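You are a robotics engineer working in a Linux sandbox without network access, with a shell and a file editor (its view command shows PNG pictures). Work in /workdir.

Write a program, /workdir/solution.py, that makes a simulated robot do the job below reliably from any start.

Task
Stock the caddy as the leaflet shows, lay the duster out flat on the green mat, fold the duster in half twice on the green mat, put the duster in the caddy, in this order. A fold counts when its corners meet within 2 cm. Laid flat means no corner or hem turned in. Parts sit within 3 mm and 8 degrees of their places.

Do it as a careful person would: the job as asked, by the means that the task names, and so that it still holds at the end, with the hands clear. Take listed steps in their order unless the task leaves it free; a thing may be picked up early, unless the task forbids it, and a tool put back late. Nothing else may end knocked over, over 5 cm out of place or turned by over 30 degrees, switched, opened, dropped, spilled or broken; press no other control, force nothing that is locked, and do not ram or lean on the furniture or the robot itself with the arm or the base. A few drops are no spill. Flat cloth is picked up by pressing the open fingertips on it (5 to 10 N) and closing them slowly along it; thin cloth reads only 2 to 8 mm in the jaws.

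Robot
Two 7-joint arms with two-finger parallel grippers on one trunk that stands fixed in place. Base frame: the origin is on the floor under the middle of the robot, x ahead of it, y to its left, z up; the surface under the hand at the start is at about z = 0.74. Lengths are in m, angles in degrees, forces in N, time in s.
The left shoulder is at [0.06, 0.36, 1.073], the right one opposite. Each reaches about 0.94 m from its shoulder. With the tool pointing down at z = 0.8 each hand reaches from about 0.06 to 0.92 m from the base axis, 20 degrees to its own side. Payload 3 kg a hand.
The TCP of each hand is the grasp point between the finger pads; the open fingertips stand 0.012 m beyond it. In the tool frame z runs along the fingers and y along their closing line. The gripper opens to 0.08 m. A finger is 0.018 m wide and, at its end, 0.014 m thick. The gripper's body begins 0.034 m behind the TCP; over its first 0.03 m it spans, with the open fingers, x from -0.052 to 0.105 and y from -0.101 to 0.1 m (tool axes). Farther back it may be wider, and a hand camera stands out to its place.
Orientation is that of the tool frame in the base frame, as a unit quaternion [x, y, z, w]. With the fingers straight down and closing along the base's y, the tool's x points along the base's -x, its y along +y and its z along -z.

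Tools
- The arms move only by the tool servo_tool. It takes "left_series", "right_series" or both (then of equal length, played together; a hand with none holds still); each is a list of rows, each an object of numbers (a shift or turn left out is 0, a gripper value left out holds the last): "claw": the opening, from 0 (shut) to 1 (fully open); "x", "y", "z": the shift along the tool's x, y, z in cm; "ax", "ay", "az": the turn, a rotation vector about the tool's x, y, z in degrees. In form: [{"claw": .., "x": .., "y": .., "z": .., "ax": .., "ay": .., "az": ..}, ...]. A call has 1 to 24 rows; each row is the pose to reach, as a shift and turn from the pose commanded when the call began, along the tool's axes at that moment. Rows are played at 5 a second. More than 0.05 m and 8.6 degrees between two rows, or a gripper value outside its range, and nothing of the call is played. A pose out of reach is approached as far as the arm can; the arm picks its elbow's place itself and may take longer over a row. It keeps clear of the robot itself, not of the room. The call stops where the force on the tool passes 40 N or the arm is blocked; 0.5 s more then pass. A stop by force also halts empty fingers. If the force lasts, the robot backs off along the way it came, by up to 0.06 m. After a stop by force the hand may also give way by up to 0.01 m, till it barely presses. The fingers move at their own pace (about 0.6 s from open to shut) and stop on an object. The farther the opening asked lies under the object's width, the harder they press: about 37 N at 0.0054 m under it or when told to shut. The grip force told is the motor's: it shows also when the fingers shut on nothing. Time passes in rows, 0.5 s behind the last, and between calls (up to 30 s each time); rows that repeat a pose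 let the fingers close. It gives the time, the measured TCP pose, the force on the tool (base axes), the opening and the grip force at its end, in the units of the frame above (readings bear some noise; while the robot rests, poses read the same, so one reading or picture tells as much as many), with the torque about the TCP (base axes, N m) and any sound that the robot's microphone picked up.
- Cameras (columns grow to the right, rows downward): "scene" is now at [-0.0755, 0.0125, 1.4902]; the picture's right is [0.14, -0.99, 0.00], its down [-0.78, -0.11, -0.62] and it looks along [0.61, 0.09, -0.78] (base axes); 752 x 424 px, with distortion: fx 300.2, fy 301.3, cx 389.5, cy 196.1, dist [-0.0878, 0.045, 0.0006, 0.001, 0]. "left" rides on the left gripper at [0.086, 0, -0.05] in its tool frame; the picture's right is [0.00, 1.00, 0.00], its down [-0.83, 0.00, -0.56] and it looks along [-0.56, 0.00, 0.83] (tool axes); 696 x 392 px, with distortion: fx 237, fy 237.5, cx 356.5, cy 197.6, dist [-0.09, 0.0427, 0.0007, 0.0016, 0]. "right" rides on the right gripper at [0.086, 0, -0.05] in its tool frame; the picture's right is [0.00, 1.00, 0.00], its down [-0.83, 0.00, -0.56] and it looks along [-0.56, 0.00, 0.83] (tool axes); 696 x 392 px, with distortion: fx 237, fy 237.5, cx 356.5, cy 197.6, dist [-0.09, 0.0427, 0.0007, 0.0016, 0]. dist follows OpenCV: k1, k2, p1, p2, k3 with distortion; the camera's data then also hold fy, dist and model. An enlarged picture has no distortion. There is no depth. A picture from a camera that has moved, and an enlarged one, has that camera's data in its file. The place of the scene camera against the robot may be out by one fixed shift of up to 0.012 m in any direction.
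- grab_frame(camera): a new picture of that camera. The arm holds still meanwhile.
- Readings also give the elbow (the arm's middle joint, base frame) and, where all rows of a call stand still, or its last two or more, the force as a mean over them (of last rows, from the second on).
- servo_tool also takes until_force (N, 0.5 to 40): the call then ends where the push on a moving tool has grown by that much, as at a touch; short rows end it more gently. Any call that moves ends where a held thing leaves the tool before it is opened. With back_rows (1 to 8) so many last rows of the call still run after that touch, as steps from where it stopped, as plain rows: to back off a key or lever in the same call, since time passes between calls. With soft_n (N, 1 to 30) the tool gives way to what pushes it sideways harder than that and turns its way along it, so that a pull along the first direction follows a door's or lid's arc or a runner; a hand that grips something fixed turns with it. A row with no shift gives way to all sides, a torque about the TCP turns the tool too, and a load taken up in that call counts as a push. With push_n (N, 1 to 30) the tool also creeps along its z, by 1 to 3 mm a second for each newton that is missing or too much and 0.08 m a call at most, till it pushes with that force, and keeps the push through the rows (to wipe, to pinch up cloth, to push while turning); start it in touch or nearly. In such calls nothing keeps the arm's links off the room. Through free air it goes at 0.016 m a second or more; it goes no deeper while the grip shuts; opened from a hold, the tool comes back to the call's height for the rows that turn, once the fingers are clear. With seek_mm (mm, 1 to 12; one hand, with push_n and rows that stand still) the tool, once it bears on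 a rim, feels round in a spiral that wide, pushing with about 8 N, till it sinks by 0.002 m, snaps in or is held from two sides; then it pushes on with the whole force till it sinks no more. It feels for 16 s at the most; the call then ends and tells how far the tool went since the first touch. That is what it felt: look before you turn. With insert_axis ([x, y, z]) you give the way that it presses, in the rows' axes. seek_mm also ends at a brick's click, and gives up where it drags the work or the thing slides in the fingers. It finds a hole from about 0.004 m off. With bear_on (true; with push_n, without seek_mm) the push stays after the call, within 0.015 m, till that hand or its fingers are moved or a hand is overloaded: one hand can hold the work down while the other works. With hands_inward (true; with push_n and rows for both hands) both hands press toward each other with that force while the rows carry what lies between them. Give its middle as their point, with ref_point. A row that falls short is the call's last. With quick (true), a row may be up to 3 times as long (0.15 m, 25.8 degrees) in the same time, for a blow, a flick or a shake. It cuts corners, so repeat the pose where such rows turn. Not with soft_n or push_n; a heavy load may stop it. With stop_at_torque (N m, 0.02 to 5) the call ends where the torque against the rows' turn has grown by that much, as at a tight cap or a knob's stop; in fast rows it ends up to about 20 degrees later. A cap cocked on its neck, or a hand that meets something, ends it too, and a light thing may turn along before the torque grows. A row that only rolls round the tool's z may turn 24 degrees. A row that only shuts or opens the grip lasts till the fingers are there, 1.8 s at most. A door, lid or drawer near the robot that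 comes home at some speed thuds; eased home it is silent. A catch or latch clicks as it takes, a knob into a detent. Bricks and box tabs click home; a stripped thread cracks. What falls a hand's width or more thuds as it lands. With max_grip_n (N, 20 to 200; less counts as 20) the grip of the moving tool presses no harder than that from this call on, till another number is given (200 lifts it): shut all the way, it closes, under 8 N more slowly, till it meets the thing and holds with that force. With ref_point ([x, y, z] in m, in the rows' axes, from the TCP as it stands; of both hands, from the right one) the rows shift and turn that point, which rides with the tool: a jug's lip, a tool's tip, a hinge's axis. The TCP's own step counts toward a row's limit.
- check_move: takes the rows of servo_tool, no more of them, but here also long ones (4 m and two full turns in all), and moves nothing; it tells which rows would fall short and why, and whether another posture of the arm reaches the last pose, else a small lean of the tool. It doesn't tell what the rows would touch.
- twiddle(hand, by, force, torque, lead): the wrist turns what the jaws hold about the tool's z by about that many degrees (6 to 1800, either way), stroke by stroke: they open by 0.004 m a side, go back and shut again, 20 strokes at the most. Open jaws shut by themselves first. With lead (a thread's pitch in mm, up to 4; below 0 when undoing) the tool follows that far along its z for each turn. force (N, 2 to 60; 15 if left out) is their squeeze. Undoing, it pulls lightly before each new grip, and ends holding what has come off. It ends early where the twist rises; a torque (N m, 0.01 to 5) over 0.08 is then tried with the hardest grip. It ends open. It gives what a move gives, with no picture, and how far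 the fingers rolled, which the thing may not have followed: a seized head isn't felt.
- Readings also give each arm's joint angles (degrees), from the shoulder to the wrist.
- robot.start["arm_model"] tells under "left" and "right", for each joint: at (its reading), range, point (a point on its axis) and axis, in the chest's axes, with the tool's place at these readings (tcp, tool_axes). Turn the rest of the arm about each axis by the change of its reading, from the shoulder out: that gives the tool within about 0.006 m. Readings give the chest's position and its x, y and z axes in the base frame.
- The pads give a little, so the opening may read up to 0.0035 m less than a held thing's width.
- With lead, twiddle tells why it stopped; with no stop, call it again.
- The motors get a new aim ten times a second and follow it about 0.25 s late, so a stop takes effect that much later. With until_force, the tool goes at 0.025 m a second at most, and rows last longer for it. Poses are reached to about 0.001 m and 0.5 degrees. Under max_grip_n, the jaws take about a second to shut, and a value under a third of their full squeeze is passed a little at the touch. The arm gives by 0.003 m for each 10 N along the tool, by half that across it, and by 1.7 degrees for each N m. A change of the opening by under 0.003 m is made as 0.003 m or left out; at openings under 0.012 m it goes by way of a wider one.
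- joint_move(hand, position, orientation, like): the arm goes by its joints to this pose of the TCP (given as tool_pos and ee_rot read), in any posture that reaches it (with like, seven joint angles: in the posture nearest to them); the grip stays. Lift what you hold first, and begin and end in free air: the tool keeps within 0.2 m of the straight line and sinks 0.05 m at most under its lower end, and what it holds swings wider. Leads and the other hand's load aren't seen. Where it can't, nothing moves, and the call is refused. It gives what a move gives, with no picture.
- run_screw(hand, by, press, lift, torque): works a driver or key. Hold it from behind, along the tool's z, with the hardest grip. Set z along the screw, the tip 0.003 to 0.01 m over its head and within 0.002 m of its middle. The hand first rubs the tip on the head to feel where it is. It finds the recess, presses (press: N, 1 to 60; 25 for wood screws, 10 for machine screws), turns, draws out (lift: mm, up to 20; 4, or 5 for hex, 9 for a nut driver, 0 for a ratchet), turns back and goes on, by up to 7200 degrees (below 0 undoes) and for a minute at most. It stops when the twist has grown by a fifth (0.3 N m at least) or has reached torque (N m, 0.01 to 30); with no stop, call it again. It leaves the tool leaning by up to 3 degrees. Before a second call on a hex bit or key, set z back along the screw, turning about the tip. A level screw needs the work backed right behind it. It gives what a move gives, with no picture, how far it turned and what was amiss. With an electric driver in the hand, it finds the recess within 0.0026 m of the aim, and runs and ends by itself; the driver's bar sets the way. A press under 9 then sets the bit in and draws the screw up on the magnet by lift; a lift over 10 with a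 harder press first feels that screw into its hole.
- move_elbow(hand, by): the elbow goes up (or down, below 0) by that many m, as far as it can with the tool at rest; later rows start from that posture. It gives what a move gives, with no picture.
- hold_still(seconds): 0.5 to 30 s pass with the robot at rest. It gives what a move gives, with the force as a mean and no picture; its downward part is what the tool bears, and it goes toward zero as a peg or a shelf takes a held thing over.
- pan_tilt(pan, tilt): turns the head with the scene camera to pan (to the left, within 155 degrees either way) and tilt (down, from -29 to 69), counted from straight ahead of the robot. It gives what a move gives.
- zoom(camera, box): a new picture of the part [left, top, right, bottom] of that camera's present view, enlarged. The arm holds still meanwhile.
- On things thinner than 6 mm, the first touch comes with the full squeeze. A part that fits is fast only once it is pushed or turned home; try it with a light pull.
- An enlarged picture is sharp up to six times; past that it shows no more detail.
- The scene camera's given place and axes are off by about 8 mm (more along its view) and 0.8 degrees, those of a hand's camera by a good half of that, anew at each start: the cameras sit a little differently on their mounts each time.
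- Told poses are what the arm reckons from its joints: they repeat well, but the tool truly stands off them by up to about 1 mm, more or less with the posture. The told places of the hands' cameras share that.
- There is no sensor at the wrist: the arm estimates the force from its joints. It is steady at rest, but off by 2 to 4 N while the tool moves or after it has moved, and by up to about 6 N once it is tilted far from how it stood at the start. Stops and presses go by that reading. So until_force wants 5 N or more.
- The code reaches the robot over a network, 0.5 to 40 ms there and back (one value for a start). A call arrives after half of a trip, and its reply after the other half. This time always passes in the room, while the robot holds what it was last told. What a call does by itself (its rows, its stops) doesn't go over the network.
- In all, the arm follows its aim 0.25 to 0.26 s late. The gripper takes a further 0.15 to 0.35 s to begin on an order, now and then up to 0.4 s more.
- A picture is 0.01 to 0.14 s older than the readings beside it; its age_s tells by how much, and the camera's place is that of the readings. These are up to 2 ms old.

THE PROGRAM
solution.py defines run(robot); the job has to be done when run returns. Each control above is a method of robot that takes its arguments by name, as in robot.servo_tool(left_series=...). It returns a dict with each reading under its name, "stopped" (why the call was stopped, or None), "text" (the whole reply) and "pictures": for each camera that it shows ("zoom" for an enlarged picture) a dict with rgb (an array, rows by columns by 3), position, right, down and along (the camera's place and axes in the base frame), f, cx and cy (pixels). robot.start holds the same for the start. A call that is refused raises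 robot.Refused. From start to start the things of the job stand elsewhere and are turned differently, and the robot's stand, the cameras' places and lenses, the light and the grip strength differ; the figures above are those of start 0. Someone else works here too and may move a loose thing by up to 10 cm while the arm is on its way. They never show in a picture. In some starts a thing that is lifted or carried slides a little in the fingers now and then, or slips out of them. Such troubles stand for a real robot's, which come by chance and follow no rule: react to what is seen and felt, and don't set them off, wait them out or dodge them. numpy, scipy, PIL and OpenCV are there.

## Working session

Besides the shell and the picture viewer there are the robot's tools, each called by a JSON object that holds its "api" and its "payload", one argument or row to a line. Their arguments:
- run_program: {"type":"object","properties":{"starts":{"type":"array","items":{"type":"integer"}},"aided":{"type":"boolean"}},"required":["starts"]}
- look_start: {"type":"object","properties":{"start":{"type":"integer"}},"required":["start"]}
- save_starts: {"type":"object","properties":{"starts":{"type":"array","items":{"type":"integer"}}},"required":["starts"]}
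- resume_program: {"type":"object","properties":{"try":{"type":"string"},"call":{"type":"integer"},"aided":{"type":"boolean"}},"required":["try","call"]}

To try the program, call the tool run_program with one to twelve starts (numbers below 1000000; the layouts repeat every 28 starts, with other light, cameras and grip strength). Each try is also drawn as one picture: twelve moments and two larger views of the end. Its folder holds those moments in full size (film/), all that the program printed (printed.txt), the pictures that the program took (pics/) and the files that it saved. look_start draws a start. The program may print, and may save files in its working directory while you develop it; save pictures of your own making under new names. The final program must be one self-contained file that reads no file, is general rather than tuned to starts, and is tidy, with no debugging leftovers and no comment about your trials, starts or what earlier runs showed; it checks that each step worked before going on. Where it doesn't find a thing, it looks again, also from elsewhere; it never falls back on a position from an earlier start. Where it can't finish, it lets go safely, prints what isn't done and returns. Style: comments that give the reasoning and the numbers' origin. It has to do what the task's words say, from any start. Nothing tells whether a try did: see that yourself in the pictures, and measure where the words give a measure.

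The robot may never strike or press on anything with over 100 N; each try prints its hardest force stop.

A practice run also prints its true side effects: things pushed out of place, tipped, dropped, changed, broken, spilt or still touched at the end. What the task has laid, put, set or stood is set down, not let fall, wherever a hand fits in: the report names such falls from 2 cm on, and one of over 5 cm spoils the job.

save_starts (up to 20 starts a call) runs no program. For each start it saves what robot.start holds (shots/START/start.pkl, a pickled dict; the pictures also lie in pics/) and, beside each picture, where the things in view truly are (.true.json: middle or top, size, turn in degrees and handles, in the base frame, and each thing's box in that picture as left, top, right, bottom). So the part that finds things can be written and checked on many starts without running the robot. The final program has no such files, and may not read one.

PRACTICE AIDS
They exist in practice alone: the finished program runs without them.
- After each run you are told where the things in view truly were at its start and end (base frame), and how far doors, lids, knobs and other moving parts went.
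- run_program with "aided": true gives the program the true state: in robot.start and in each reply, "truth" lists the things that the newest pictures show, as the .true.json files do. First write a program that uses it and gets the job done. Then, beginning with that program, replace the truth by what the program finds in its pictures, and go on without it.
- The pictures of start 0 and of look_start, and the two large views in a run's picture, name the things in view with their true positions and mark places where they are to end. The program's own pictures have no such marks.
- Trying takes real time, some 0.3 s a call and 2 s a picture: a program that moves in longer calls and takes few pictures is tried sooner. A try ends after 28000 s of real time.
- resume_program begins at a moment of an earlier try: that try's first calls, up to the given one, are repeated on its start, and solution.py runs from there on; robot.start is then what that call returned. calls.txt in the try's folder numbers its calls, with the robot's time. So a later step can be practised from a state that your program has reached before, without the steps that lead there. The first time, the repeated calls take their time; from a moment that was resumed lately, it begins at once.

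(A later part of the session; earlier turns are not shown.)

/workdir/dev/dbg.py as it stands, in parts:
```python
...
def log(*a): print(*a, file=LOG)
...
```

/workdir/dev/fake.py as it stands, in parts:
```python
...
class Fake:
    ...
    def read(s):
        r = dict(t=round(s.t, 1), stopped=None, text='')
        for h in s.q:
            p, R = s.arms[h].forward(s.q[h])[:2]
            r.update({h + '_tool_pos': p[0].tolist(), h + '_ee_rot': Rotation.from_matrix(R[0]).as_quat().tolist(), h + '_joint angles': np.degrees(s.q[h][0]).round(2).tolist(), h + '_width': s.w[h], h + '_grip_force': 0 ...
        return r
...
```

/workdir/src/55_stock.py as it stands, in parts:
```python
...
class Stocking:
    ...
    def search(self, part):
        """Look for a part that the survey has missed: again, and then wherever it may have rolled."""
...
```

View /workdir/view/m.png

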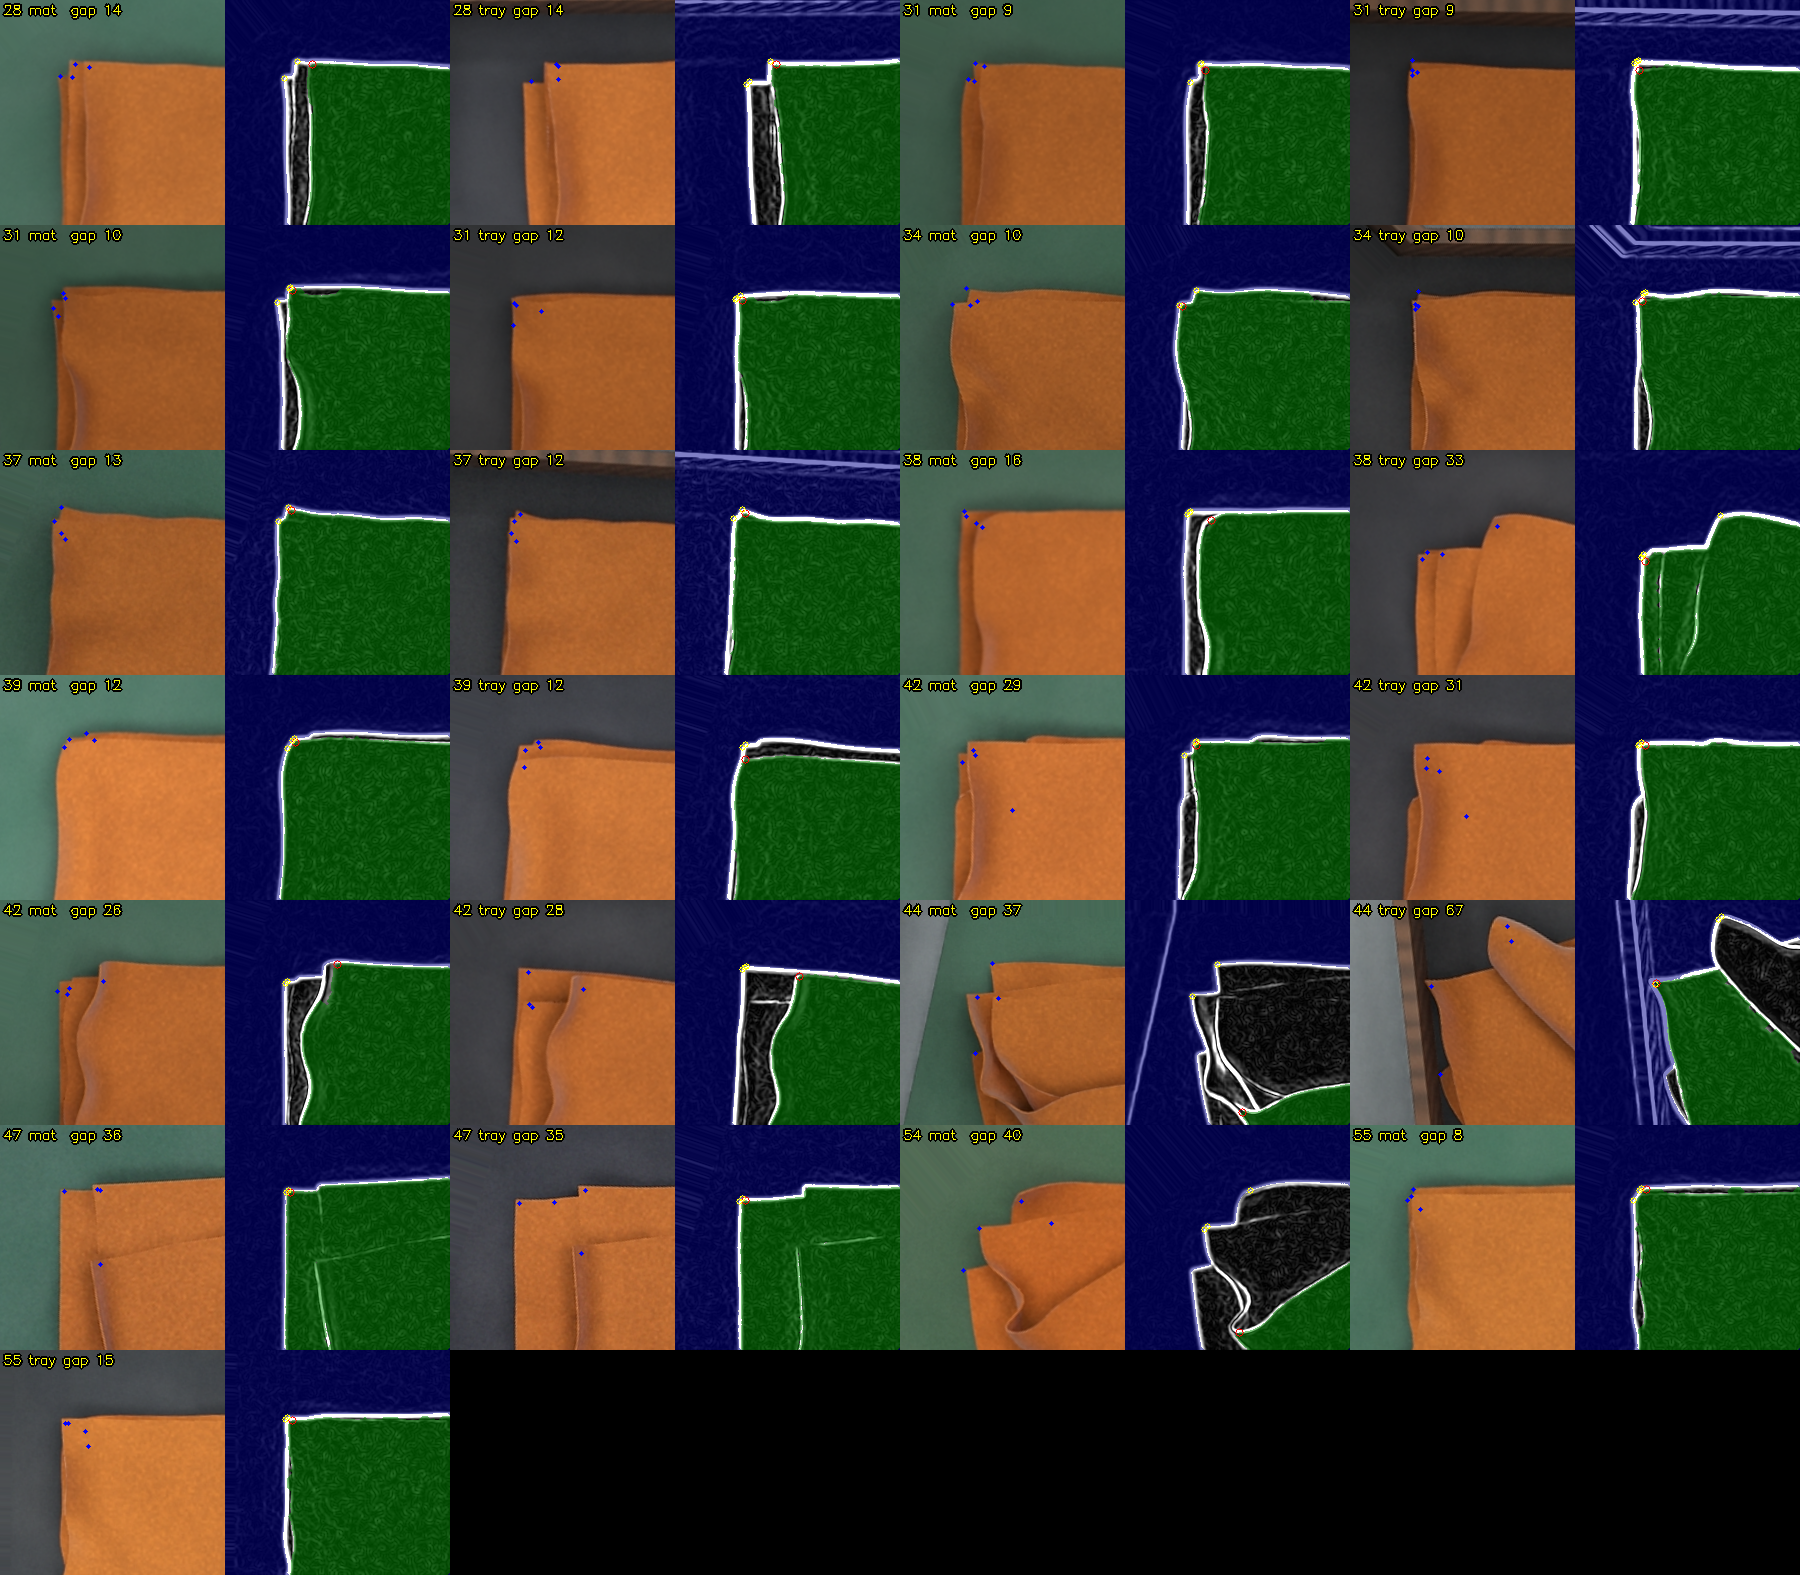

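```bash
cd /workdir && cat > dev/pe.py <<'EOF'
import sys,re,glob,cv2,numpy as np
# tiles round each peel: before, after, after the next move
rows=[]; want=sys.argv[1]
for run in sys.argv[2:]:
    for d in sorted(glob.glob('runs/%s_start*' % run), key=lambda s: int(s.split('start')[1])):
        L=open(d+'/log.txt').read().split('\n'); n=0; areas={}; peels=[]
        for l in L:
            m=re.search(r'LOOK area ([\d.]+)',l)
            if m: n+=1; areas[n]=float(m.group(1))
            if l.strip()=='peel': peels.append(n)
        for n in peels:
            if n+2 in areas and (areas[n+2]<0.6)==(want=='bad'):
                ims=[cv2.imread(d+'/t%02d.jpg'%k) for k in (n,n+1,n+2)]
                if all(i is not None for i in ims):
                    r=np.hstack([cv2.resize(i,(300,300)) for i in ims]); cv2.putText(r,d[5:],(3,290),0,.5,(0,255,255),1); rows.append(r)
rows=rows[:12]; rows+= [rows[0]*0]*(len(rows)%2); print(len(rows))
cv2.imwrite('view/m.png',np.vstack([np.hstack(rows[i:i+2]) for i in range(0,len(rows),2)]))
EOF
python3 dev/pe.py bad 085 084
```

```text
12
```

View /workdir/view/m.png

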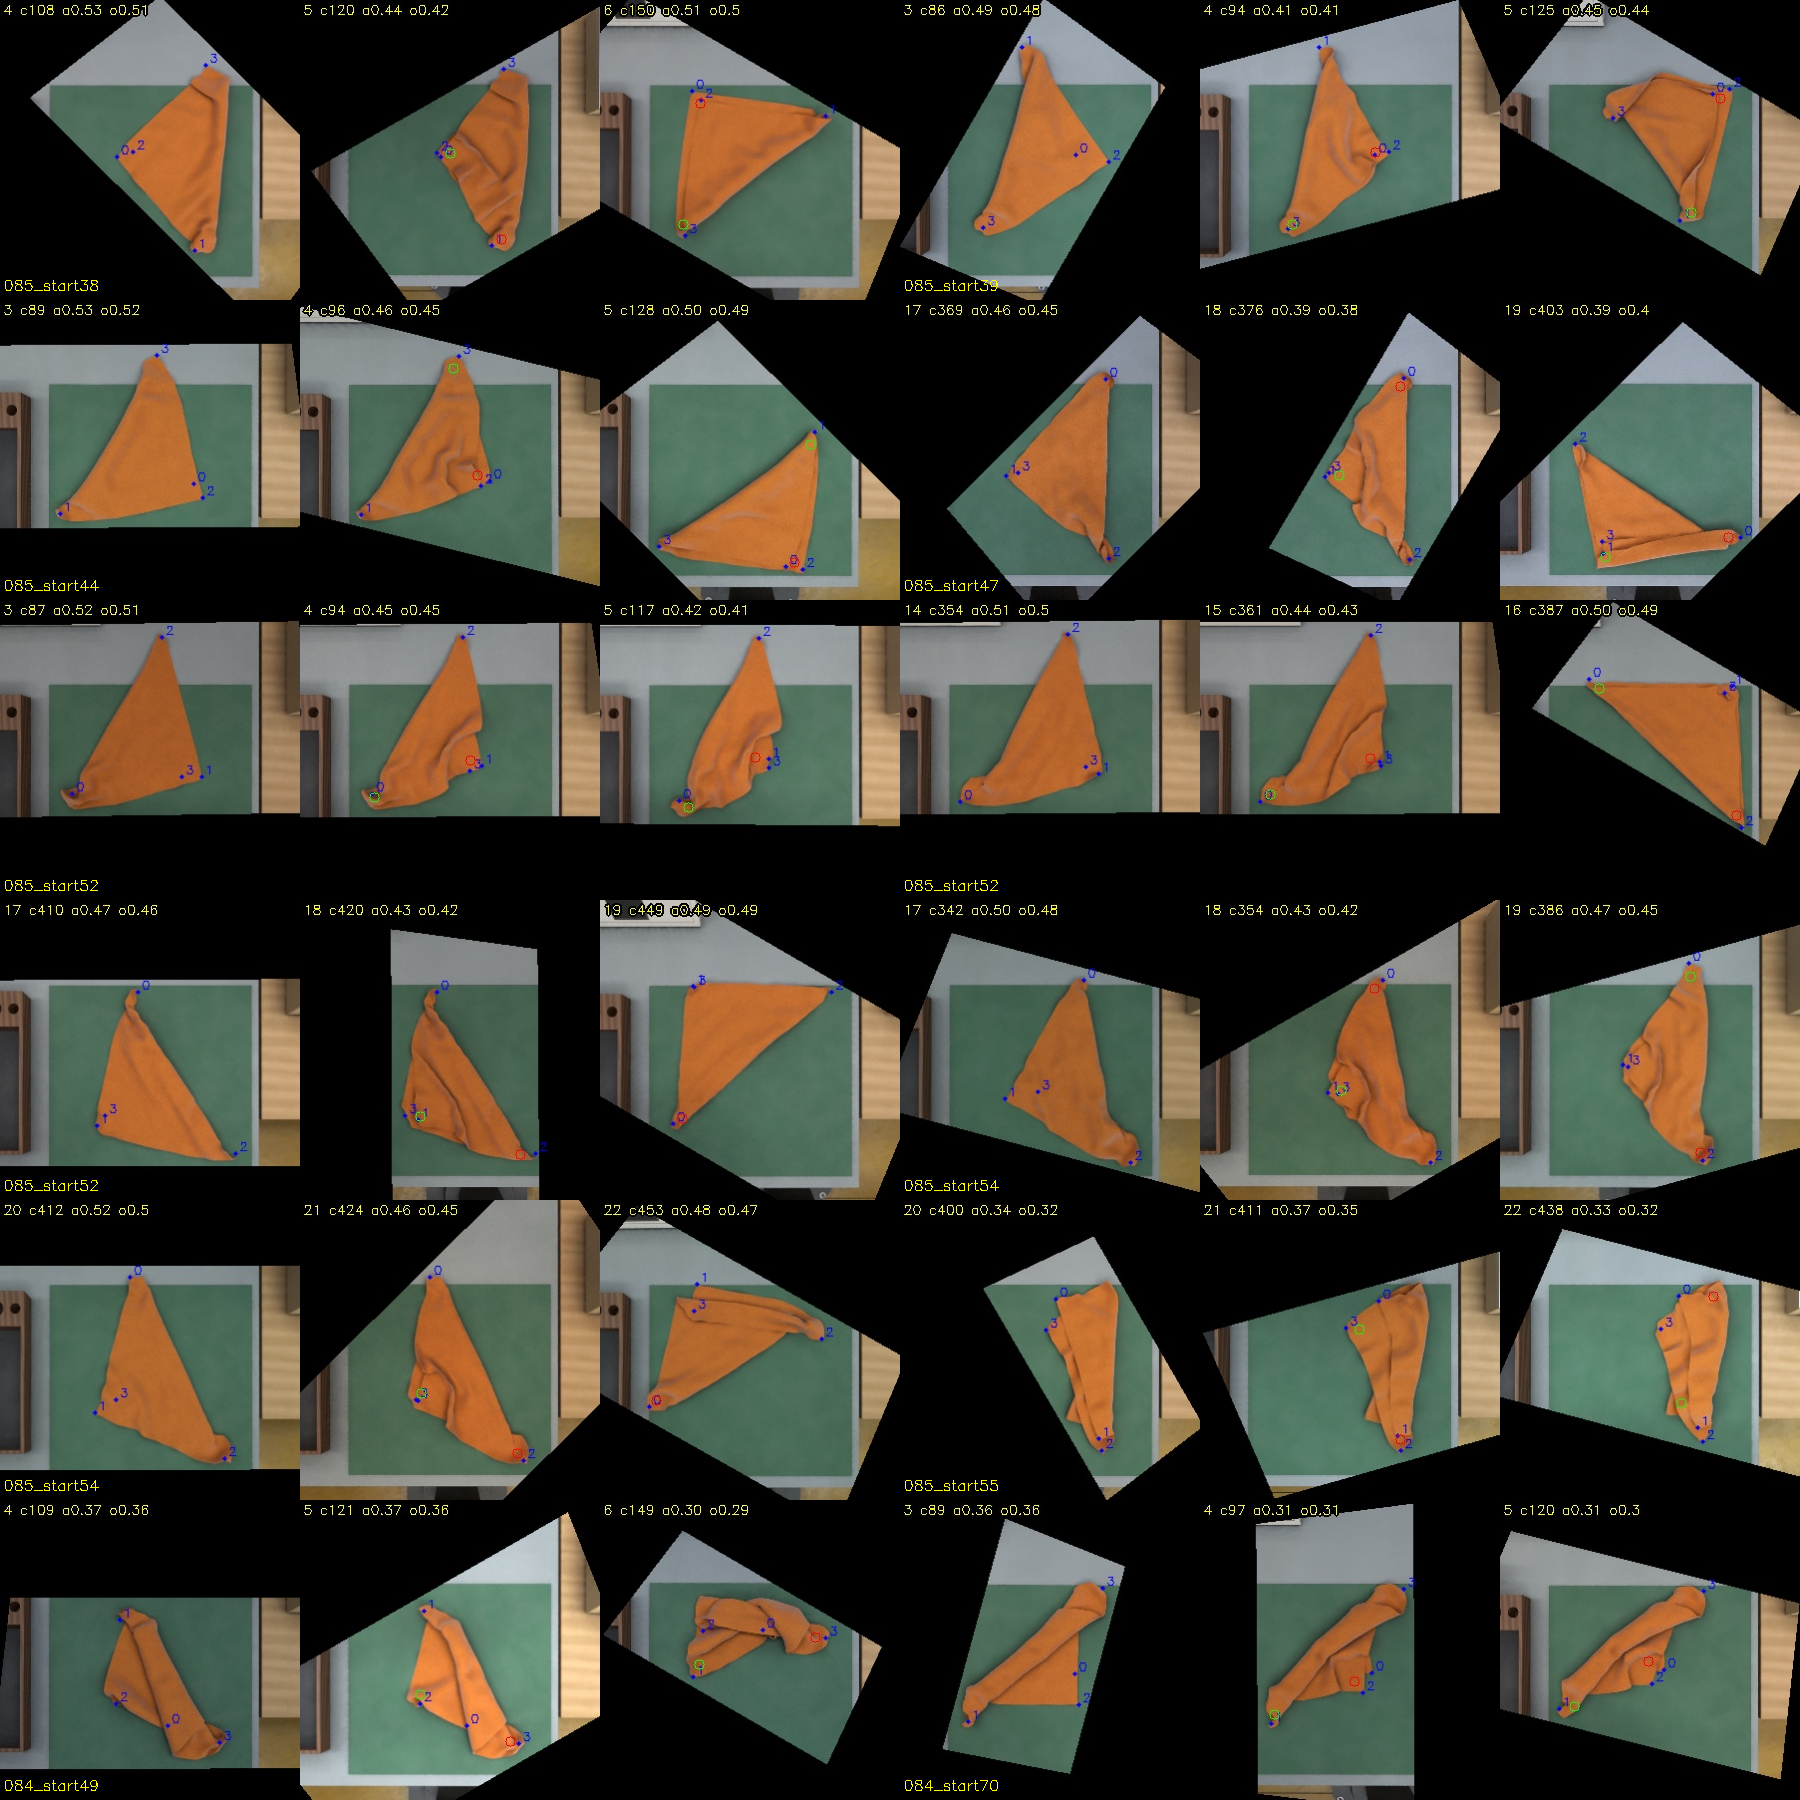

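```bash
cd /workdir; wc -l src/*.py; cat src/65_duster.py
```

```text
    71 src/00_head.py
    67 src/10_geometry.py
    94 src/20_camera.py
   348 src/30_arm.py
   111 src/40_table.py
   144 src/45_caddy.py
   258 src/50_parts.py
   398 src/55_stock.py
   128 src/60_outline.py
   616 src/65_duster.py
    21 src/90_run.py
  2256 total


# ---------------------------------------------------------------------- handling the duster

# The fingers close along `inward` and end at `point`. If both start on the cloth, they pinch up a
# ridge of its top layer. To take an `edge` with all its layers, the outer finger starts on the mat and
# sweeps the edge up against the inner one: it then stands between the pads and falls out flat later.
Grip = namedtuple("Grip", "point inward opening edge", defaults=(False,))

HOLD = 0.025      # how much of a hem is taken between the pads
TIP_HOLD = 0.023  # how much of a tip is taken; from the side, a little less
SKIM = 0.0185     # the TCP's height at which the fingertips pass 2 mm over one layer on the mat
PRESS = 0.0136    # and the one at which they press on it with 7 N, the arm giving by 2 mm
HOVER = 0.12      # from where a hand comes straight down
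LAYER = 0.002     # what each further layer adds,
PRESSED_LAYER = 0.0012   # and when it is pressed
RAISED = 0.03     # a hem that is let go this high isn't creased by the fingertips, and falls out flat
LEAN = 0.018      # by how much it then falls forward
HEM_SPAN = SIDE - math.sqrt(2) * TIP_HOLD
DIAGONAL_SPAN = math.sqrt(2) * HEM_SPAN

# How the duster lies down from one corner, from opposite ones and from both ends of a hem: how far
# it hangs, how far apart the hands are at the most, its outline, and the pairs of grips that may
# follow, each with its closing line and the places it goes to. Places count from between the hands,
# along the way of laying and across it.
Outcome = namedtuple("Outcome", "hang span outline sequels")
KITE = Outcome(0.33, 0.0, [(0.03, -0.02), (0.03, 0.02), (-0.2, 0.08), (-0.33, 0), (-0.2, -0.08)],
               [[(0, [(0.015, 0)]), (0, [(-DIAGONAL_SPAN - 0.015, 0)])]])
TRIANGLE = Outcome(0.19, DIAGONAL_SPAN, [(0.015, -0.18), (0.015, 0.18), (-0.19, 0.03), (-0.19, -0.03)],
                   [[(90, [(0, side * (DIAGONAL_SPAN / 2 + 0.015))]), (0, [(-DIAGONAL_SPAN / 2 - 0.015, 0)])] for side in (-1, 1)])
SQUARE = Outcome(SIDE - HOLD, HEM_SPAN, [(x, y) for x in (HOLD, HOLD - SIDE) for y in (-SIDE / 2, SIDE / 2)],
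                 [[(0, [(x, side * (SIDE / 2 - 0.024)) for x in (0.015, HOLD - SIDE / 2, 1.5 * HOLD - SIDE)]) for side in (-1, 1)]])


def hem_grip(edge, inward, hold):
    return Grip(edge + hold * inward, inward, hold + 0.008, True)


def landing(grip):
    """Where the hand comes down. For an edge, that puts the inner finger where the fingers will end."""
    return grip.point - grip.edge * grip.opening / 2 * grip.inward


def tip_grips(tip, extra, stacked):
    """Ways of taking a tip, the best first: from the front, from half the side, and across it.
    Of corners that are stacked, a ridge takes the top one alone."""
    point = tip.point + (TIP_HOLD + extra) * tip.inward
    if stacked:
        return [Grip(point + 0.017 * tip.inward, way(heading(tip.inward) + off), 0.044) for off in (0, -30, 30, 90)]
    ways = [(TIP_HOLD + extra - 0.003 * bool(off), way(heading(tip.inward) + off)) for off in (0, -45, 45)]
    grips = [hem_grip(point - hold * inward, inward, hold) for hold, inward in ways]
    return grips + [Grip(point, leftward(tip.inward), 0.036)]


def hem_stroke(onward, lean):
    """After a hem has been let go from on high, the back finger pushes it over, if it hasn't fallen, and
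    then skims over it: where the jaws had doubled it, its edge stands up."""
    return [at((lean + ahead) * onward, -down) for ahead, down in ((0.008, 0), (0.014, RAISED), (0.026, RAISED), (0.033, RAISED), (0.04, RAISED))]


def closer(paths, slack):
    """The paths of two hands, brought nearer to each other by `slack`; that of one hand as it is."""
    if len(paths) == 1:
        return paths
    return {hand: [(p + slack / 2 * unit(q - p), R) for (p, R), (q, _) in zip(paths[hand], paths[other(hand)])] for hand in paths}


def station(xy, z, closing, tilt=0.0):
    """The tool's pose with this heading of its closing line, and its top tilted that way."""
    return at(xy, z), spin(tilt, at(way(closing + 90), 0)) @ downward(closing + 90)


def stations(grip, points=()):
    """Waypoints that begin where the fingers come down, and go on by these (xy, z, turn, tilt)."""
    return [station(xy, z, heading(grip.inward) + turn, *tilt) for xy, z, turn, *tilt in [(landing(grip), SKIM, 0), *points]]


def laying(outcome, widest):
    """The hands' way from on high to where they let go: (distance before the end, height, span).

    At first they come down less steeply than the cloth is paid out, which drags its far end by some
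    0.04 and so pulls it straight. Then they go more steeply, so that it is slack when they let go."""
    hang, span = outcome.hang, min(outcome.span, widest)
    ending = [(0.064, 0.135), (0.03, 0.07), (0.01, SKIM + RAISED)] if outcome is SQUARE else [(0.045, 0.038), (0.02, SKIM + LAYER), (0, SKIM + LAYER)]
    return [(hang + 0.05, max(hang + 0.045, 0.31), widest)] + [(*step, span) for step in [(hang + 0.05, hang + 0.03), (hang + 0.01, hang), *ending]]


class Duster:
    """Lays the duster out, folds it and puts it away, looking at it anew after every move."""

    LIMIT = 7   # the highest cost that is taken on: some 4 mm are then left to the nearest thing

    def __init__(self, rig, stocking):
        self.rig, self.stocking = rig, stocking
        self.shape, self.places = None, {}
        self.misses = 0      # pinches in a row that have come up empty
        self.setbacks = 0    # moves in a row that were to end as a square and didn't
        self.held = None     # where the hands let go of it last
        self.outcome = None  # and how it was to lie then
        self.creases = []    # the ways in which its folded edges face
        self.rounds = 0      # moves in a row that have begun from a duster lying nearly open

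    def run(self):
        """A fold that has come out badly can't be mended: the duster is then laid out anew."""
        self.look([0.28, -0.02])
        for _ in range(5):
            self.lay_flat()
            if self.fold_twice() and self.put_away():
                return
        raise Unfinished("the duster won't stay folded")

    def look(self, expected):
        self.shape = find_duster(self.rig, self.stocking.caddy, expected)
        return self.shape

    # Choosing hands and ways.

    def rate(self, options, opening=0.04):
        """The cost of each option, which has waypoints for one grip or for two, with the hands that
        suit it best; and for each of its grips that hand, its poses and its first posture."""
        rig, count, weighed = self.rig, len(options[0]), {}
        for hand, j, flip in itertools.product(HANDS, range(count), (0, 180)):
            roll = spin(flip)
            paths = [[(p, R @ roll) for p, R in option[j]] for option in options]
            paths = [[(at(path[0][0], HOVER), path[0][1])] + path for path in paths]
            weighed[hand, j, flip] = (paths, *rig.weigh(hand, paths, opening))
        least, picks = np.full(len(options), np.inf), [None] * len(options)
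        for hands, flips in itertools.product(itertools.permutations(HANDS, count), itertools.product((0, 180), repeat=count)):
            paths, costs, postures = zip(*(weighed[key] for key in zip(hands, range(count), flips)))
            if count == 2:
                gaps = arms_apart(*(rig.arms[hand].balls(q.reshape(-1, 7)) for hand, q in zip(hands, postures)))
                gap, berth = np.reshape(gaps, (2, len(options), -1)).min(2)
                costs += (np.maximum(np.interp(gap, [-0.1, 0.008, 0.02, 0.045], [100, 5.5, 4.5, 0]), np.interp(berth, [-0.03, 0.005, 0.03], [6.2, 4.8, 0])),)
            cost = 0.8 * np.max(costs, 0) + 0.2 * np.sum(costs, 0)
            for i in np.flatnonzero(cost < least):
                least[i], picks[i] = cost[i], [(hand, path[i][1:], q[i, 0]) for hand, path, q in zip(hands, paths, postures)]
        return least, picks

    def free(self, points):
        """Whether cloth can lie at all of these places."""
        points = np.array([at(point, 0.01) for point in points])
        return on_table(points, 0.012).all() and not self.stocking.caddy.in_tray(points).any() and all(solid.distance(points).min() > 0.01 for solid in self.rig.solids.values())

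    def places_for(self, outcome):
        """Where the duster can be laid down with this outcome, as (heading, end of the hands' way,
        middle, penalty), the best few for each heading. The penalty tells how hard the grips would be
        that are to follow, and grows a little with the distance from the mat's middle."""
        if outcome.hang not in self.places:
            if outcome is SQUARE:
                directions = [axis + off for axis in range(0, 360, 90) for off in (0, -6, 6, -12, 12)]
                centres = level_grid([0, 0], [0.027, 0.036], 0, 0.009)
            else:
                directions, centres = range(0, 360, 15), level_grid([0.02, 0], [0.08, 0.06], 0, 0.02)
            outline, places, sequels = np.array(outcome.outline), [], []
            for direction, centre in itertools.product(directions, centres[..., :2].reshape(-1, 2)):
                axes = np.array([way(direction), way(direction + 90)])
                end = centre - (outline.min(0) + outline.max(0)) / 2 @ axes
                points = end + outline @ axes
                if (np.abs(points) < MAT_HALF - 0.007).all() if outcome is SQUARE else self.free([*points, *points - 0.04 * axes[0]]):
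                    places.append((direction, end, centre))
                    sequels += [[[station(end + point @ axes, SKIM, direction + closing) for point in points] for closing, points in pair] for pair in outcome.sequels]
            costs = np.minimum(self.rate(sequels)[0], 20).reshape(len(places), -1)
            places = [(*place, (cost.min() + cost.mean()) / 2 + 10 * length(place[2])) for place, cost in zip(places, costs)]
            self.places[outcome.hang] = [place for _, group in itertools.groupby(places, lambda place: place[0])
                                         for place in sorted(group, key=lambda place: place[3])[:12 if outcome is SQUARE else 5]]
        return self.places[outcome.hang]

    def plan_lay(self, grips, outcome, widest):
        """The cost, place and hands for laying the duster down once it hangs from these grips."""
        middle, chord = np.mean([grip.point for grip in grips], 0), grips[-1].point - grips[0].point
        # On the way up two hands turn, so that the cloth leaves them without a twist: their closing
        # line comes to lie along a diagonal, but across a hem.
        across = heading(grips[0].inward) + 90 if outcome is KITE else heading(chord)
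        twists = [wrap(across + 90 * (outcome is not TRIANGLE) - heading(grip.inward), 180) for grip in grips]
        options, penalties, places = [], [], []
        for place, half_turn in itertools.product(self.places_for(outcome), (90, -90)):
            direction, end, _, penalty = place
            turn = wrap(direction + half_turn - across)
            # A hem is best turned over, so that what was doubled in the jaws comes to lie on top.
            flipped = way(direction - turn) @ (self.shape.middle - middle) > 0
            if abs(turn) < 135:
                steps = [(end - before * way(direction), z, span, 1) for before, z, span in laying(outcome, widest)]
                top, height = steps[0][:2]
                steps[:0] = [(middle + (top - middle) * share, height * rise, length(chord), share) for share, rise in ((0.1, 0.4), (0.5, 0.85), (1, 1))]
                options.append([stations(grip, [(xy + side * span / 2 * way(across + share * turn), z, share * (turn + twist))
                                                for xy, z, span, share in steps]) for grip, twist, side in zip(grips, twists, (-1, 1))])
                penalties.append(penalty + 0.005 * abs(turn) + (4 if outcome is SQUARE and not flipped else 0))
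                places.append(place)
        if not options:
            return np.inf, None, None
        costs, picks = self.rate(options)
        i = np.argmin(costs + penalties + 100 * (costs > self.LIMIT))
        return costs[i], places[i], picks[i]

    # Pinching and letting go.

    def has_cloth(self, hand):
        """One layer reads 1.5 mm, and empty jaws read nil."""
        return 0.0006 < self.rig.opening(hand) < 0.02

    def pinch(self, hand, grip, low):
        """Press the open fingertips on the cloth, or on a heap of it, and close them slowly."""
        rig = self.rig
        touched = rig.glide({hand: [low]}, 0.02, ease=1, until_force=8)
        if touched and "passed its limit" in touched:   # the other hand may have set that off
            touched = rig.glide({hand: [low]}, 0.02, ease=1, until_force=8)
        p, R = rig.pose(hand)
        p = p - (0.0025 if touched else SKIM - PRESS) * UP
        slide = at(grip.point - landing(grip), 0)
        shares = [(0, 0)] * 3 + [(k / 3, 0) for k in (1, 2, 3) if grip.edge] + [(1, min(k, 5) / 5) for k in range(1, 9)]
        rig.play({hand: [(p + slid * slide, R, (1 - shut) * grip.opening) for slid, shut in shares]})
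        rig.set_opening([hand], 0, 3)
        rig.glide({hand: [(rig.pose(hand)[0] + 0.001 * UP, R)]}, ease=1)   # which takes the push off
        return self.has_cloth(hand)

    def take(self, grips, hands):
        """Bring the hands over their grips and pinch the duster. If it has been moved, they stay empty."""
        rig, low = self.rig, {}
        for grip, (hand, path, _) in zip(grips, hands):
            tilt = 1.5 * grip.edge   # so that the finger on the mat and the one on the cloth press alike
            rise = (grip.opening / 2 + 0.014) * math.sin(math.radians(tilt))
            if (np.abs(path[0][0][:2]) > MAT_HALF + 0.01).any():
                rise += FELT * self.stocking.caddy.in_tray(path[0][0]) - MAT_TOP
            low[hand] = path[0][0] + rise * UP, spin(-tilt, at(leftward(grip.inward), 0)) @ path[0][1]
        # Each hand comes in by itself, well apart from the other; the last stretch they go together.
        middle = np.mean([p for p, _ in low.values()], 0)
        for grip, (hand, _, posture) in list(zip(grips, hands)) * 2:
            goal = at(low[hand][0] + (0.04 * unit(low[hand][0] - middle) if len(grips) == 2 else 0), HOVER), low[hand][1]
            if not rig.reached(hand, goal, 0.03):
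                rig.travel(hand, goal, posture, opening=grip.opening, alone=len(grips) == 1)
                if len(grips) == 2:
                    rig.straighten(hand, 0.3)
        rig.glide({hand: [(p + 0.065 * UP, R)] for hand, (p, R) in low.items()}, 0.15)
        if not all(rig.reached(hand, (p + 0.065 * UP, R)) for hand, (p, R) in low.items()):
< truncated lines 248-380 >
...ng lines that comes easily.
        Returns the hand, or None if neither can."""
        rig, points = self.rig, [(points[0][0], SKIM + 0.08), (points[0][0], SKIM + 0.012), *points]
        costs, picks = self.rate([[[station(xy, z, line) for xy, z in points]] for line in closings], opening)
        best = np.argmin(costs + 0.3 * np.arange(len(costs)))
        (hand, path, posture), = picks[best]
        if costs[best] > self.LIMIT or not rig.travel(hand, path[0], posture, opening=opening):
            return None
        rig.glide({hand: path[1:2]}, 0.15)
        rig.glide({hand: path[2:]}, 0.04, ease=1, rest=rest)
        return hand

    def leave(self, hand):
        if hand:
            p, R = self.rig.pose(hand)
            self.rig.glide({hand: [(at(p, SKIM + 0.08), R)]}, 0.12)

    def smooth(self):
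        """Stroke outwards, just over the cloth, wherever a hem or a corner may lie turned in on top."""
        shape, low = self.shape, SKIM - 0.0005
        for k in np.flatnonzero(shape.lengths < SIDE - 0.003):
            along, missing = unit(shape.sides[k]), SIDE + 0.005 - shape.lengths[k]
            for corner, outward in ((shape.corners[k], -along), (shape.corners[k - 3], along)):
                edge = corner + 0.05 * leftward(along)
                ends = [(edge - (missing + 0.02) * outward, low), (edge + (missing + 0.01) * outward, low)]
                self.leave(self.reach(ends, heading(outward) + np.array([90, 65, 115, 40, 140]), 0.06))
        for k in np.flatnonzero(shape.shortfalls > 0.0085):
            corner, outward = shape.corners[k], unit(shape.corners[k] - shape.middle)
            ends = [(corner - (2 * shape.shortfalls[k] + 0.03) * outward, low), (corner + 0.008 * outward, low)]
            self.leave(self.reach(ends, heading(outward) + np.array([0, 30, -30, 60, -60, 90]), 0.002))

    def iron(self):
        """Loose corners curl up where they have been in the jaws or been dragged, and would turn in at
        the next fold. The shut fingertips stroke each of them outwards and press it down."""
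        shape, under = self.shape, len(self.creases)
        skim, press = SKIM + under * LAYER, PRESS + under * PRESSED_LAYER + 0.0004
        for k in np.argsort(shape.corners[:, 1]):
            corner, outward = shape.corners[k], unit(unit(shape.sides[k - 1]) - unit(shape.sides[k]))
            if all(outward @ crease < 0 for crease in self.creases):
                points = [(corner - 0.055 * outward, skim), (corner - 0.013 * outward, skim - 0.001), (corner - 0.012 * outward, press)]
                self.leave(self.reach(points, heading(outward) + np.array([0, 45, -45, 22, -22, 90, 68, -68]), 0.002))
        self.look(shape.middle)

    def unroll(self, shortfall):
        """A corner that is turned under rolls out when the cloth over it is pressed and drawn inwards."""
        shape = self.shape
        for corner in shape.corners[shape.shortfalls > shortfall]:
            outward = unit(corner - shape.middle)
            points = [(corner - inset * outward, z) for inset, z in ((0.022, SKIM + 0.002), (0.022, PRESS + 0.0015), (0.052, PRESS + 0.001), (0.016, PRESS + 0.001))]
            self.leave(self.reach(points, heading(outward) + np.array([0, 45, -45, 22, -22, 90, 68, -68]), 0.002))
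        if shape.shortfalls.max() > shortfall:
            self.look(shape.middle)

    def draw_onto_mat(self):
        """Press on the side that is to lead and draw the duster till it lies well within the mat."""
        low, high = self.shape.outline.min(0), self.shape.outline.max(0)
        limit = np.maximum(MAT_HALF - 0.008, (high - low) / 2)
        shift = np.maximum(0, -limit - low) - np.maximum(0, high - limit)
        if not self.on_mat(0.001) and length(shift) > 0.001:
            start = self.shape.middle + 0.1 * unit(shift)
            self.leave(self.reach([(start, SKIM), (start, PRESS), (start + shift, PRESS)], heading(shift) + np.array([90, 65, 115, 40, 140]), 0.07))
            self.look(self.shape.middle)

    def peel(self):
        """Where a triangle's two halves cover each other, so do the corners at its apex, and a pinch
        would take both. A fingertip draws the upper one back."""
        shape, outward = self.shape, leftward(unit(self.held[1] - self.held[0]))
        outward *= np.sign((shape.middle - self.held[0]) @ outward)
        start, low = shape.outline[np.argmax(shape.outline @ outward)] - 0.04 * outward, PRESS + 1.6 * PRESSED_LAYER
        self.leave(self.reach([(start, SKIM + LAYER), (start, low), (start - 0.045 * outward, low)], heading(outward) + np.arange(0, 180, 30), 0.002))

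    def hem_flaws(self):
        """By how many times its allowance the area or a side falls short.

        With its thickness, the flat duster shows 5 mm larger than it is, and so 4 % in area. A hem that
        is turned in or stands on edge takes 10 mm or more off a side."""
        return max((1.04 - self.shape.area / SIDE ** 2) / 0.037, (SIDE + 0.005 - self.shape.lengths.min()) / 0.012)

    def flaws(self):
        """A corner that only curls up stays within 10 mm of where the hems meet; one that is turned in doesn't."""
        return max(self.hem_flaws(), self.shape.shortfalls.max() / 0.0105)

    def on_mat(self, margin=-0.002):
        """The outline shows 2.5 mm outside the cloth."""
        return (np.abs(self.shape.outline) <= MAT_HALF - margin).all()

    def flat(self):
        return self.flaws() <= 1 and self.on_mat()

    def mend(self):
        """Smooth the duster for as long as that helps, lay its corners down, and draw it onto the mat.
        True if it lies flat there."""
        before = np.inf
        while self.shape.area > 0.84 * SIDE ** 2 and 0.82 < self.flaws() < 0.85 * before:
            before = self.flaws()
            self.smooth()
            self.look(self.shape.middle)
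        if self.hem_flaws() > 1.3 or (np.ptp(self.shape.outline, axis=0) > 2 * MAT_HALF + 0.002).any():
            return False
        self.unroll(0.0105)
        if self.flaws() > 1.15:
            return False
        self.draw_onto_mat()
        self.iron()
        self.unroll(0.007)
        self.draw_onto_mat()
        return self.flat()

    def lay_flat(self):
        self.misses = 0
        for _ in range(40):
            if self.shape.area > 0.75 * SIDE ** 2:
                self.setbacks = 0
            if not self.misses and self.mend():
                return
            if self.outcome is TRIANGLE and self.shape.area < 0.535 * SIDE ** 2 and self.misses % 2 == 0:
                self.peel()
                self.look(self.shape.middle)
            self.spread()
        raise Unfinished("the duster won't lie flat")

    # Folding it.

    def fold(self, choices, speed, pause=None, release=lambda crease: ()):
        """Make the fold that comes easiest. Each choice has grips with their waypoints, the ways the
        creases will face, and a penalty. The hands rest before the waypoint `pause`, and `release`
        tells how they let go. False if the arms can't do it."""
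        costs, picks = self.rate([[stations(grip, steps) for grip, steps in moves] for moves, _, _ in choices])
        order = [i for i in np.argsort(costs + [penalty for _, _, penalty in choices]) if costs[i] <= self.LIMIT]
        if not order:
            self.misses += 1
            return False
        best = order[self.misses // 2 % len(order)]
        (moves, creases, _), hands, middle = choices[best], picks[best], self.shape.middle
        if self.take([grip for grip, _ in moves], hands):
            paths = {hand: path for hand, path, _ in hands}
            if self.carry({hand: path[1:pause] for hand, path in paths.items()}, speed, ease=4, rest=4):
                if pause:
                    self.carry({hand: path[pause:] for hand, path in paths.items()}, 0.08, ease=3)
                self.let_go(paths, *release(creases[-1]))
                self.creases, middle = creases, np.mean([path[-1][0][:2] for path in paths.values()], 0)
            else:
                self.put_back(hands)
        self.look(middle)
        return True

    def from_hem(self, point):
        """How far the point is from the hem that was held last, whose corners tend to curl up."""
        return 0.0 if self.held is None else length(point - self.held.mean(0))

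    def fold_first(self):
        """Both hands pinch up the middle line, so that the halves hang level with each other, and lay
        them down together. The half that lay ahead ends underneath."""
        shape, choices, opening = self.shape, [], 0.044
        for k, ahead, back in itertools.product(range(4), (0.04, 0.075), (0.19, 0.15)):
            # As in laying it out: (distance before the end, height), first dragging and then with slack.
            steps = [(ahead, 0.05), (0.1, 0.14), (back, 0.145), (back, 0.135), (back - 0.02, 0.118), (0.07, 0.095), (0.045, 0.075), (0.03, 0.06), (LEAN, SKIM + RAISED)]
            a, b = shape.middles[k - 1], shape.middles[k - 3]
            line, moves = unit(b - a), []
            onward = -leftward(line)
            for end, inward in ((a, line), (b, -line)):
                grip = Grip(end + 0.0234 * inward, onward, opening)
                moves.append((grip, [(grip.point + (ahead - before) * onward - 0.001 * inward, z, 0) for before, z in steps]))
            if back - 0.17 < shape.middle @ onward + ahead < 0.125:
                choices.append((moves, [onward], 40 * (0.19 - back) + 10 * ahead - 20 * self.from_hem(shape.middles[k])))
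        return self.fold(choices, 0.1, 4, lambda crease: (hem_stroke(crease, LEAN),))

    def fold_second(self):
        """One hand carries a short edge, both layers of it, over onto the other.

        It takes the edge near the corners, so that they don't hang down and turn in. Its arch is high
        and it tilts, so that the fingertips don't crease the cloth, and it lets go from on high."""
        shape, choices, hold = self.shape, [], 0.028
        crease = shape.facing(self.creases[0])
        arch = [(0.06, 0.036, 0), (0.2, 0.065, 0.3), (0.4, 0.082, 0.8), (0.6, 0.078, 1), (0.8, 0.062, 1), (1, 0.05, 1)]   # shares of the way and the tilt; height
        for k, tilt in itertools.product(((crease + 1) % 4, (crease + 3) % 4), (35, 20, 0)):
            start, end = (shape.middles[i] - 0.02 * self.creases[0] for i in (k, k - 2))
            onward = unit(end - start)
            grip = hem_grip(shape.nearest(start), leftward(unit(shape.sides[k])), hold)
            goal = end - (hold + 0.011 - TIP * math.sin(math.radians(tilt))) * onward
            choices.append(([(grip, [(grip.point + (goal - grip.point) * share, z, 0, part * tilt) for share, z, part in arch])], [self.creases[0], -onward],
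                            2 * onward[1] - 20 * self.from_hem(start) + 0.25 * (35 - tilt)))
        return self.fold(choices, 0.1, None, lambda crease: ([at(-0.02 * crease, 0.005)], 0.025))

    def pat(self):
        """The top layer's corner stands up where the four lie on each other. Skimming over it from the
        middle lays it down and draws it straight, and a press takes the spring out of all four."""
        shape, (first, second) = self.shape, self.creases
        corner = shape.corners[np.argmin(shape.corners @ (first + second))]
        outward, end, high = unit(-0.2 * first - second), corner + 0.012 * first, SKIM + 0.005
        self.leave(self.reach([(end - 0.07 * outward, high), (end, high)], heading(outward) + np.array([90, 60, 120, 30, 150, 15, 165, 0]), 0.004))
        spot, low = corner + 0.022 * unit(first + second), PRESS + 3 * PRESSED_LAYER + 0.0005
        self.leave(self.reach([(spot, low + 0.01), (spot, low)], heading(first + second) + np.array([0, 22, -22, 45, -45]), 0.012, rest=5))
        self.look(shape.middle)

    def neat(self, long, leeway=0.0):
        """Whether the outline is a rectangle, half the duster's size wide and this long. Its thickness
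        adds 3 mm, and edges that miss each other by 2 cm add 1 cm more."""
        shape, sizes = self.shape, np.array([SIDE / 2, long]) + 0.003
        return (np.abs(np.sort(shape.lengths) - np.repeat(sizes, 2)).max() < 0.011 + leeway
                and abs(shape.area - sizes.prod()) / sizes.sum() < 0.0035 + leeway / 2)

    def fold_twice(self):
        """True once the duster lies on the mat in four even layers."""
        for _ in range(10):
            if len(self.creases) == 2:
                self.pat()
                return self.neat(SIDE / 2) and self.on_mat()
            if not ((self.neat(SIDE, 0.002) and self.fold_second()) if self.creases else (self.flat() and self.fold_first())):
                break
            if len(self.creases) == 1 and not self.misses and self.neat(SIDE, 0.01):
                self.iron()
        return False

    # Putting it away.

    def stow(self):
        """Take the folded duster by the middle of a folded edge and draw it over the rim into the tray.
        Hung free, its layers would fan out; trailing behind the hand, they keep their places.
        False if the arms can't."""
        shape, caddy, hold, choices = self.shape, self.stocking.caddy, 0.034, []
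        onward, low, top = way(caddy.turn + 90), SKIM + FELT - MAT_TOP + 3 * LAYER, 0.085
        end = caddy.place(caddy.TRAY_MIDDLE - [0.015, 0], 0)[:2] + (SIDE / 4 - hold + LEAN) * onward
        for crease, penalty in zip(self.creases, (0.6, 0)):
            k = shape.facing(crease)
            inward = leftward(unit(shape.sides[k]))
            grip = hem_grip(shape.nearest(shape.middles[k]), inward, hold)
            # A Bezier curve that leaves the way the edge faces and meets the rim squarely.
            knots = np.array([grip.point, grip.point - 0.06 * inward, end - 0.2 * onward, end - 0.13 * onward])
            steps, turn = [(grip.point - 0.004 * inward, 0.032, 0)], 0
            for t in (0.2, 0.4, 0.6, 0.8, 1):
                xy = [(1 - t) ** 3, 3 * t * (1 - t) ** 2, 3 * t * t * (1 - t), t ** 3] @ knots
                lead = [(1 - t) ** 2, 2 * t * (1 - t), t * t] @ np.diff(knots, axis=0)
                turn += wrap(heading(lead) - heading(-inward) - turn)
                steps.append((xy, top if (end - xy) @ onward < 0.24 else 0.038, turn))
            steps += [(end - before * onward, z, turn) for before, z in ((0.09, top - 0.005), (0.03, low + 0.008), (0, low))]
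            choices.append(([(grip, steps)], [way(heading(each) + turn) for each in self.creases], penalty - 2 * crease @ onward))
        return self.fold(choices, 0.07)

    def put_away(self):
        """True once the duster lies in the tray, still folded."""
        for _ in range(5):
            if self.stocking.caddy.in_tray(self.shape.outline, -0.004).all():
                return self.neat(SIDE / 2, 0.007)
            if not self.neat(SIDE / 2, 0.004):
                return False
            self.stocking.follow_caddy()
            if not self.stow():
                return False
        return False
```

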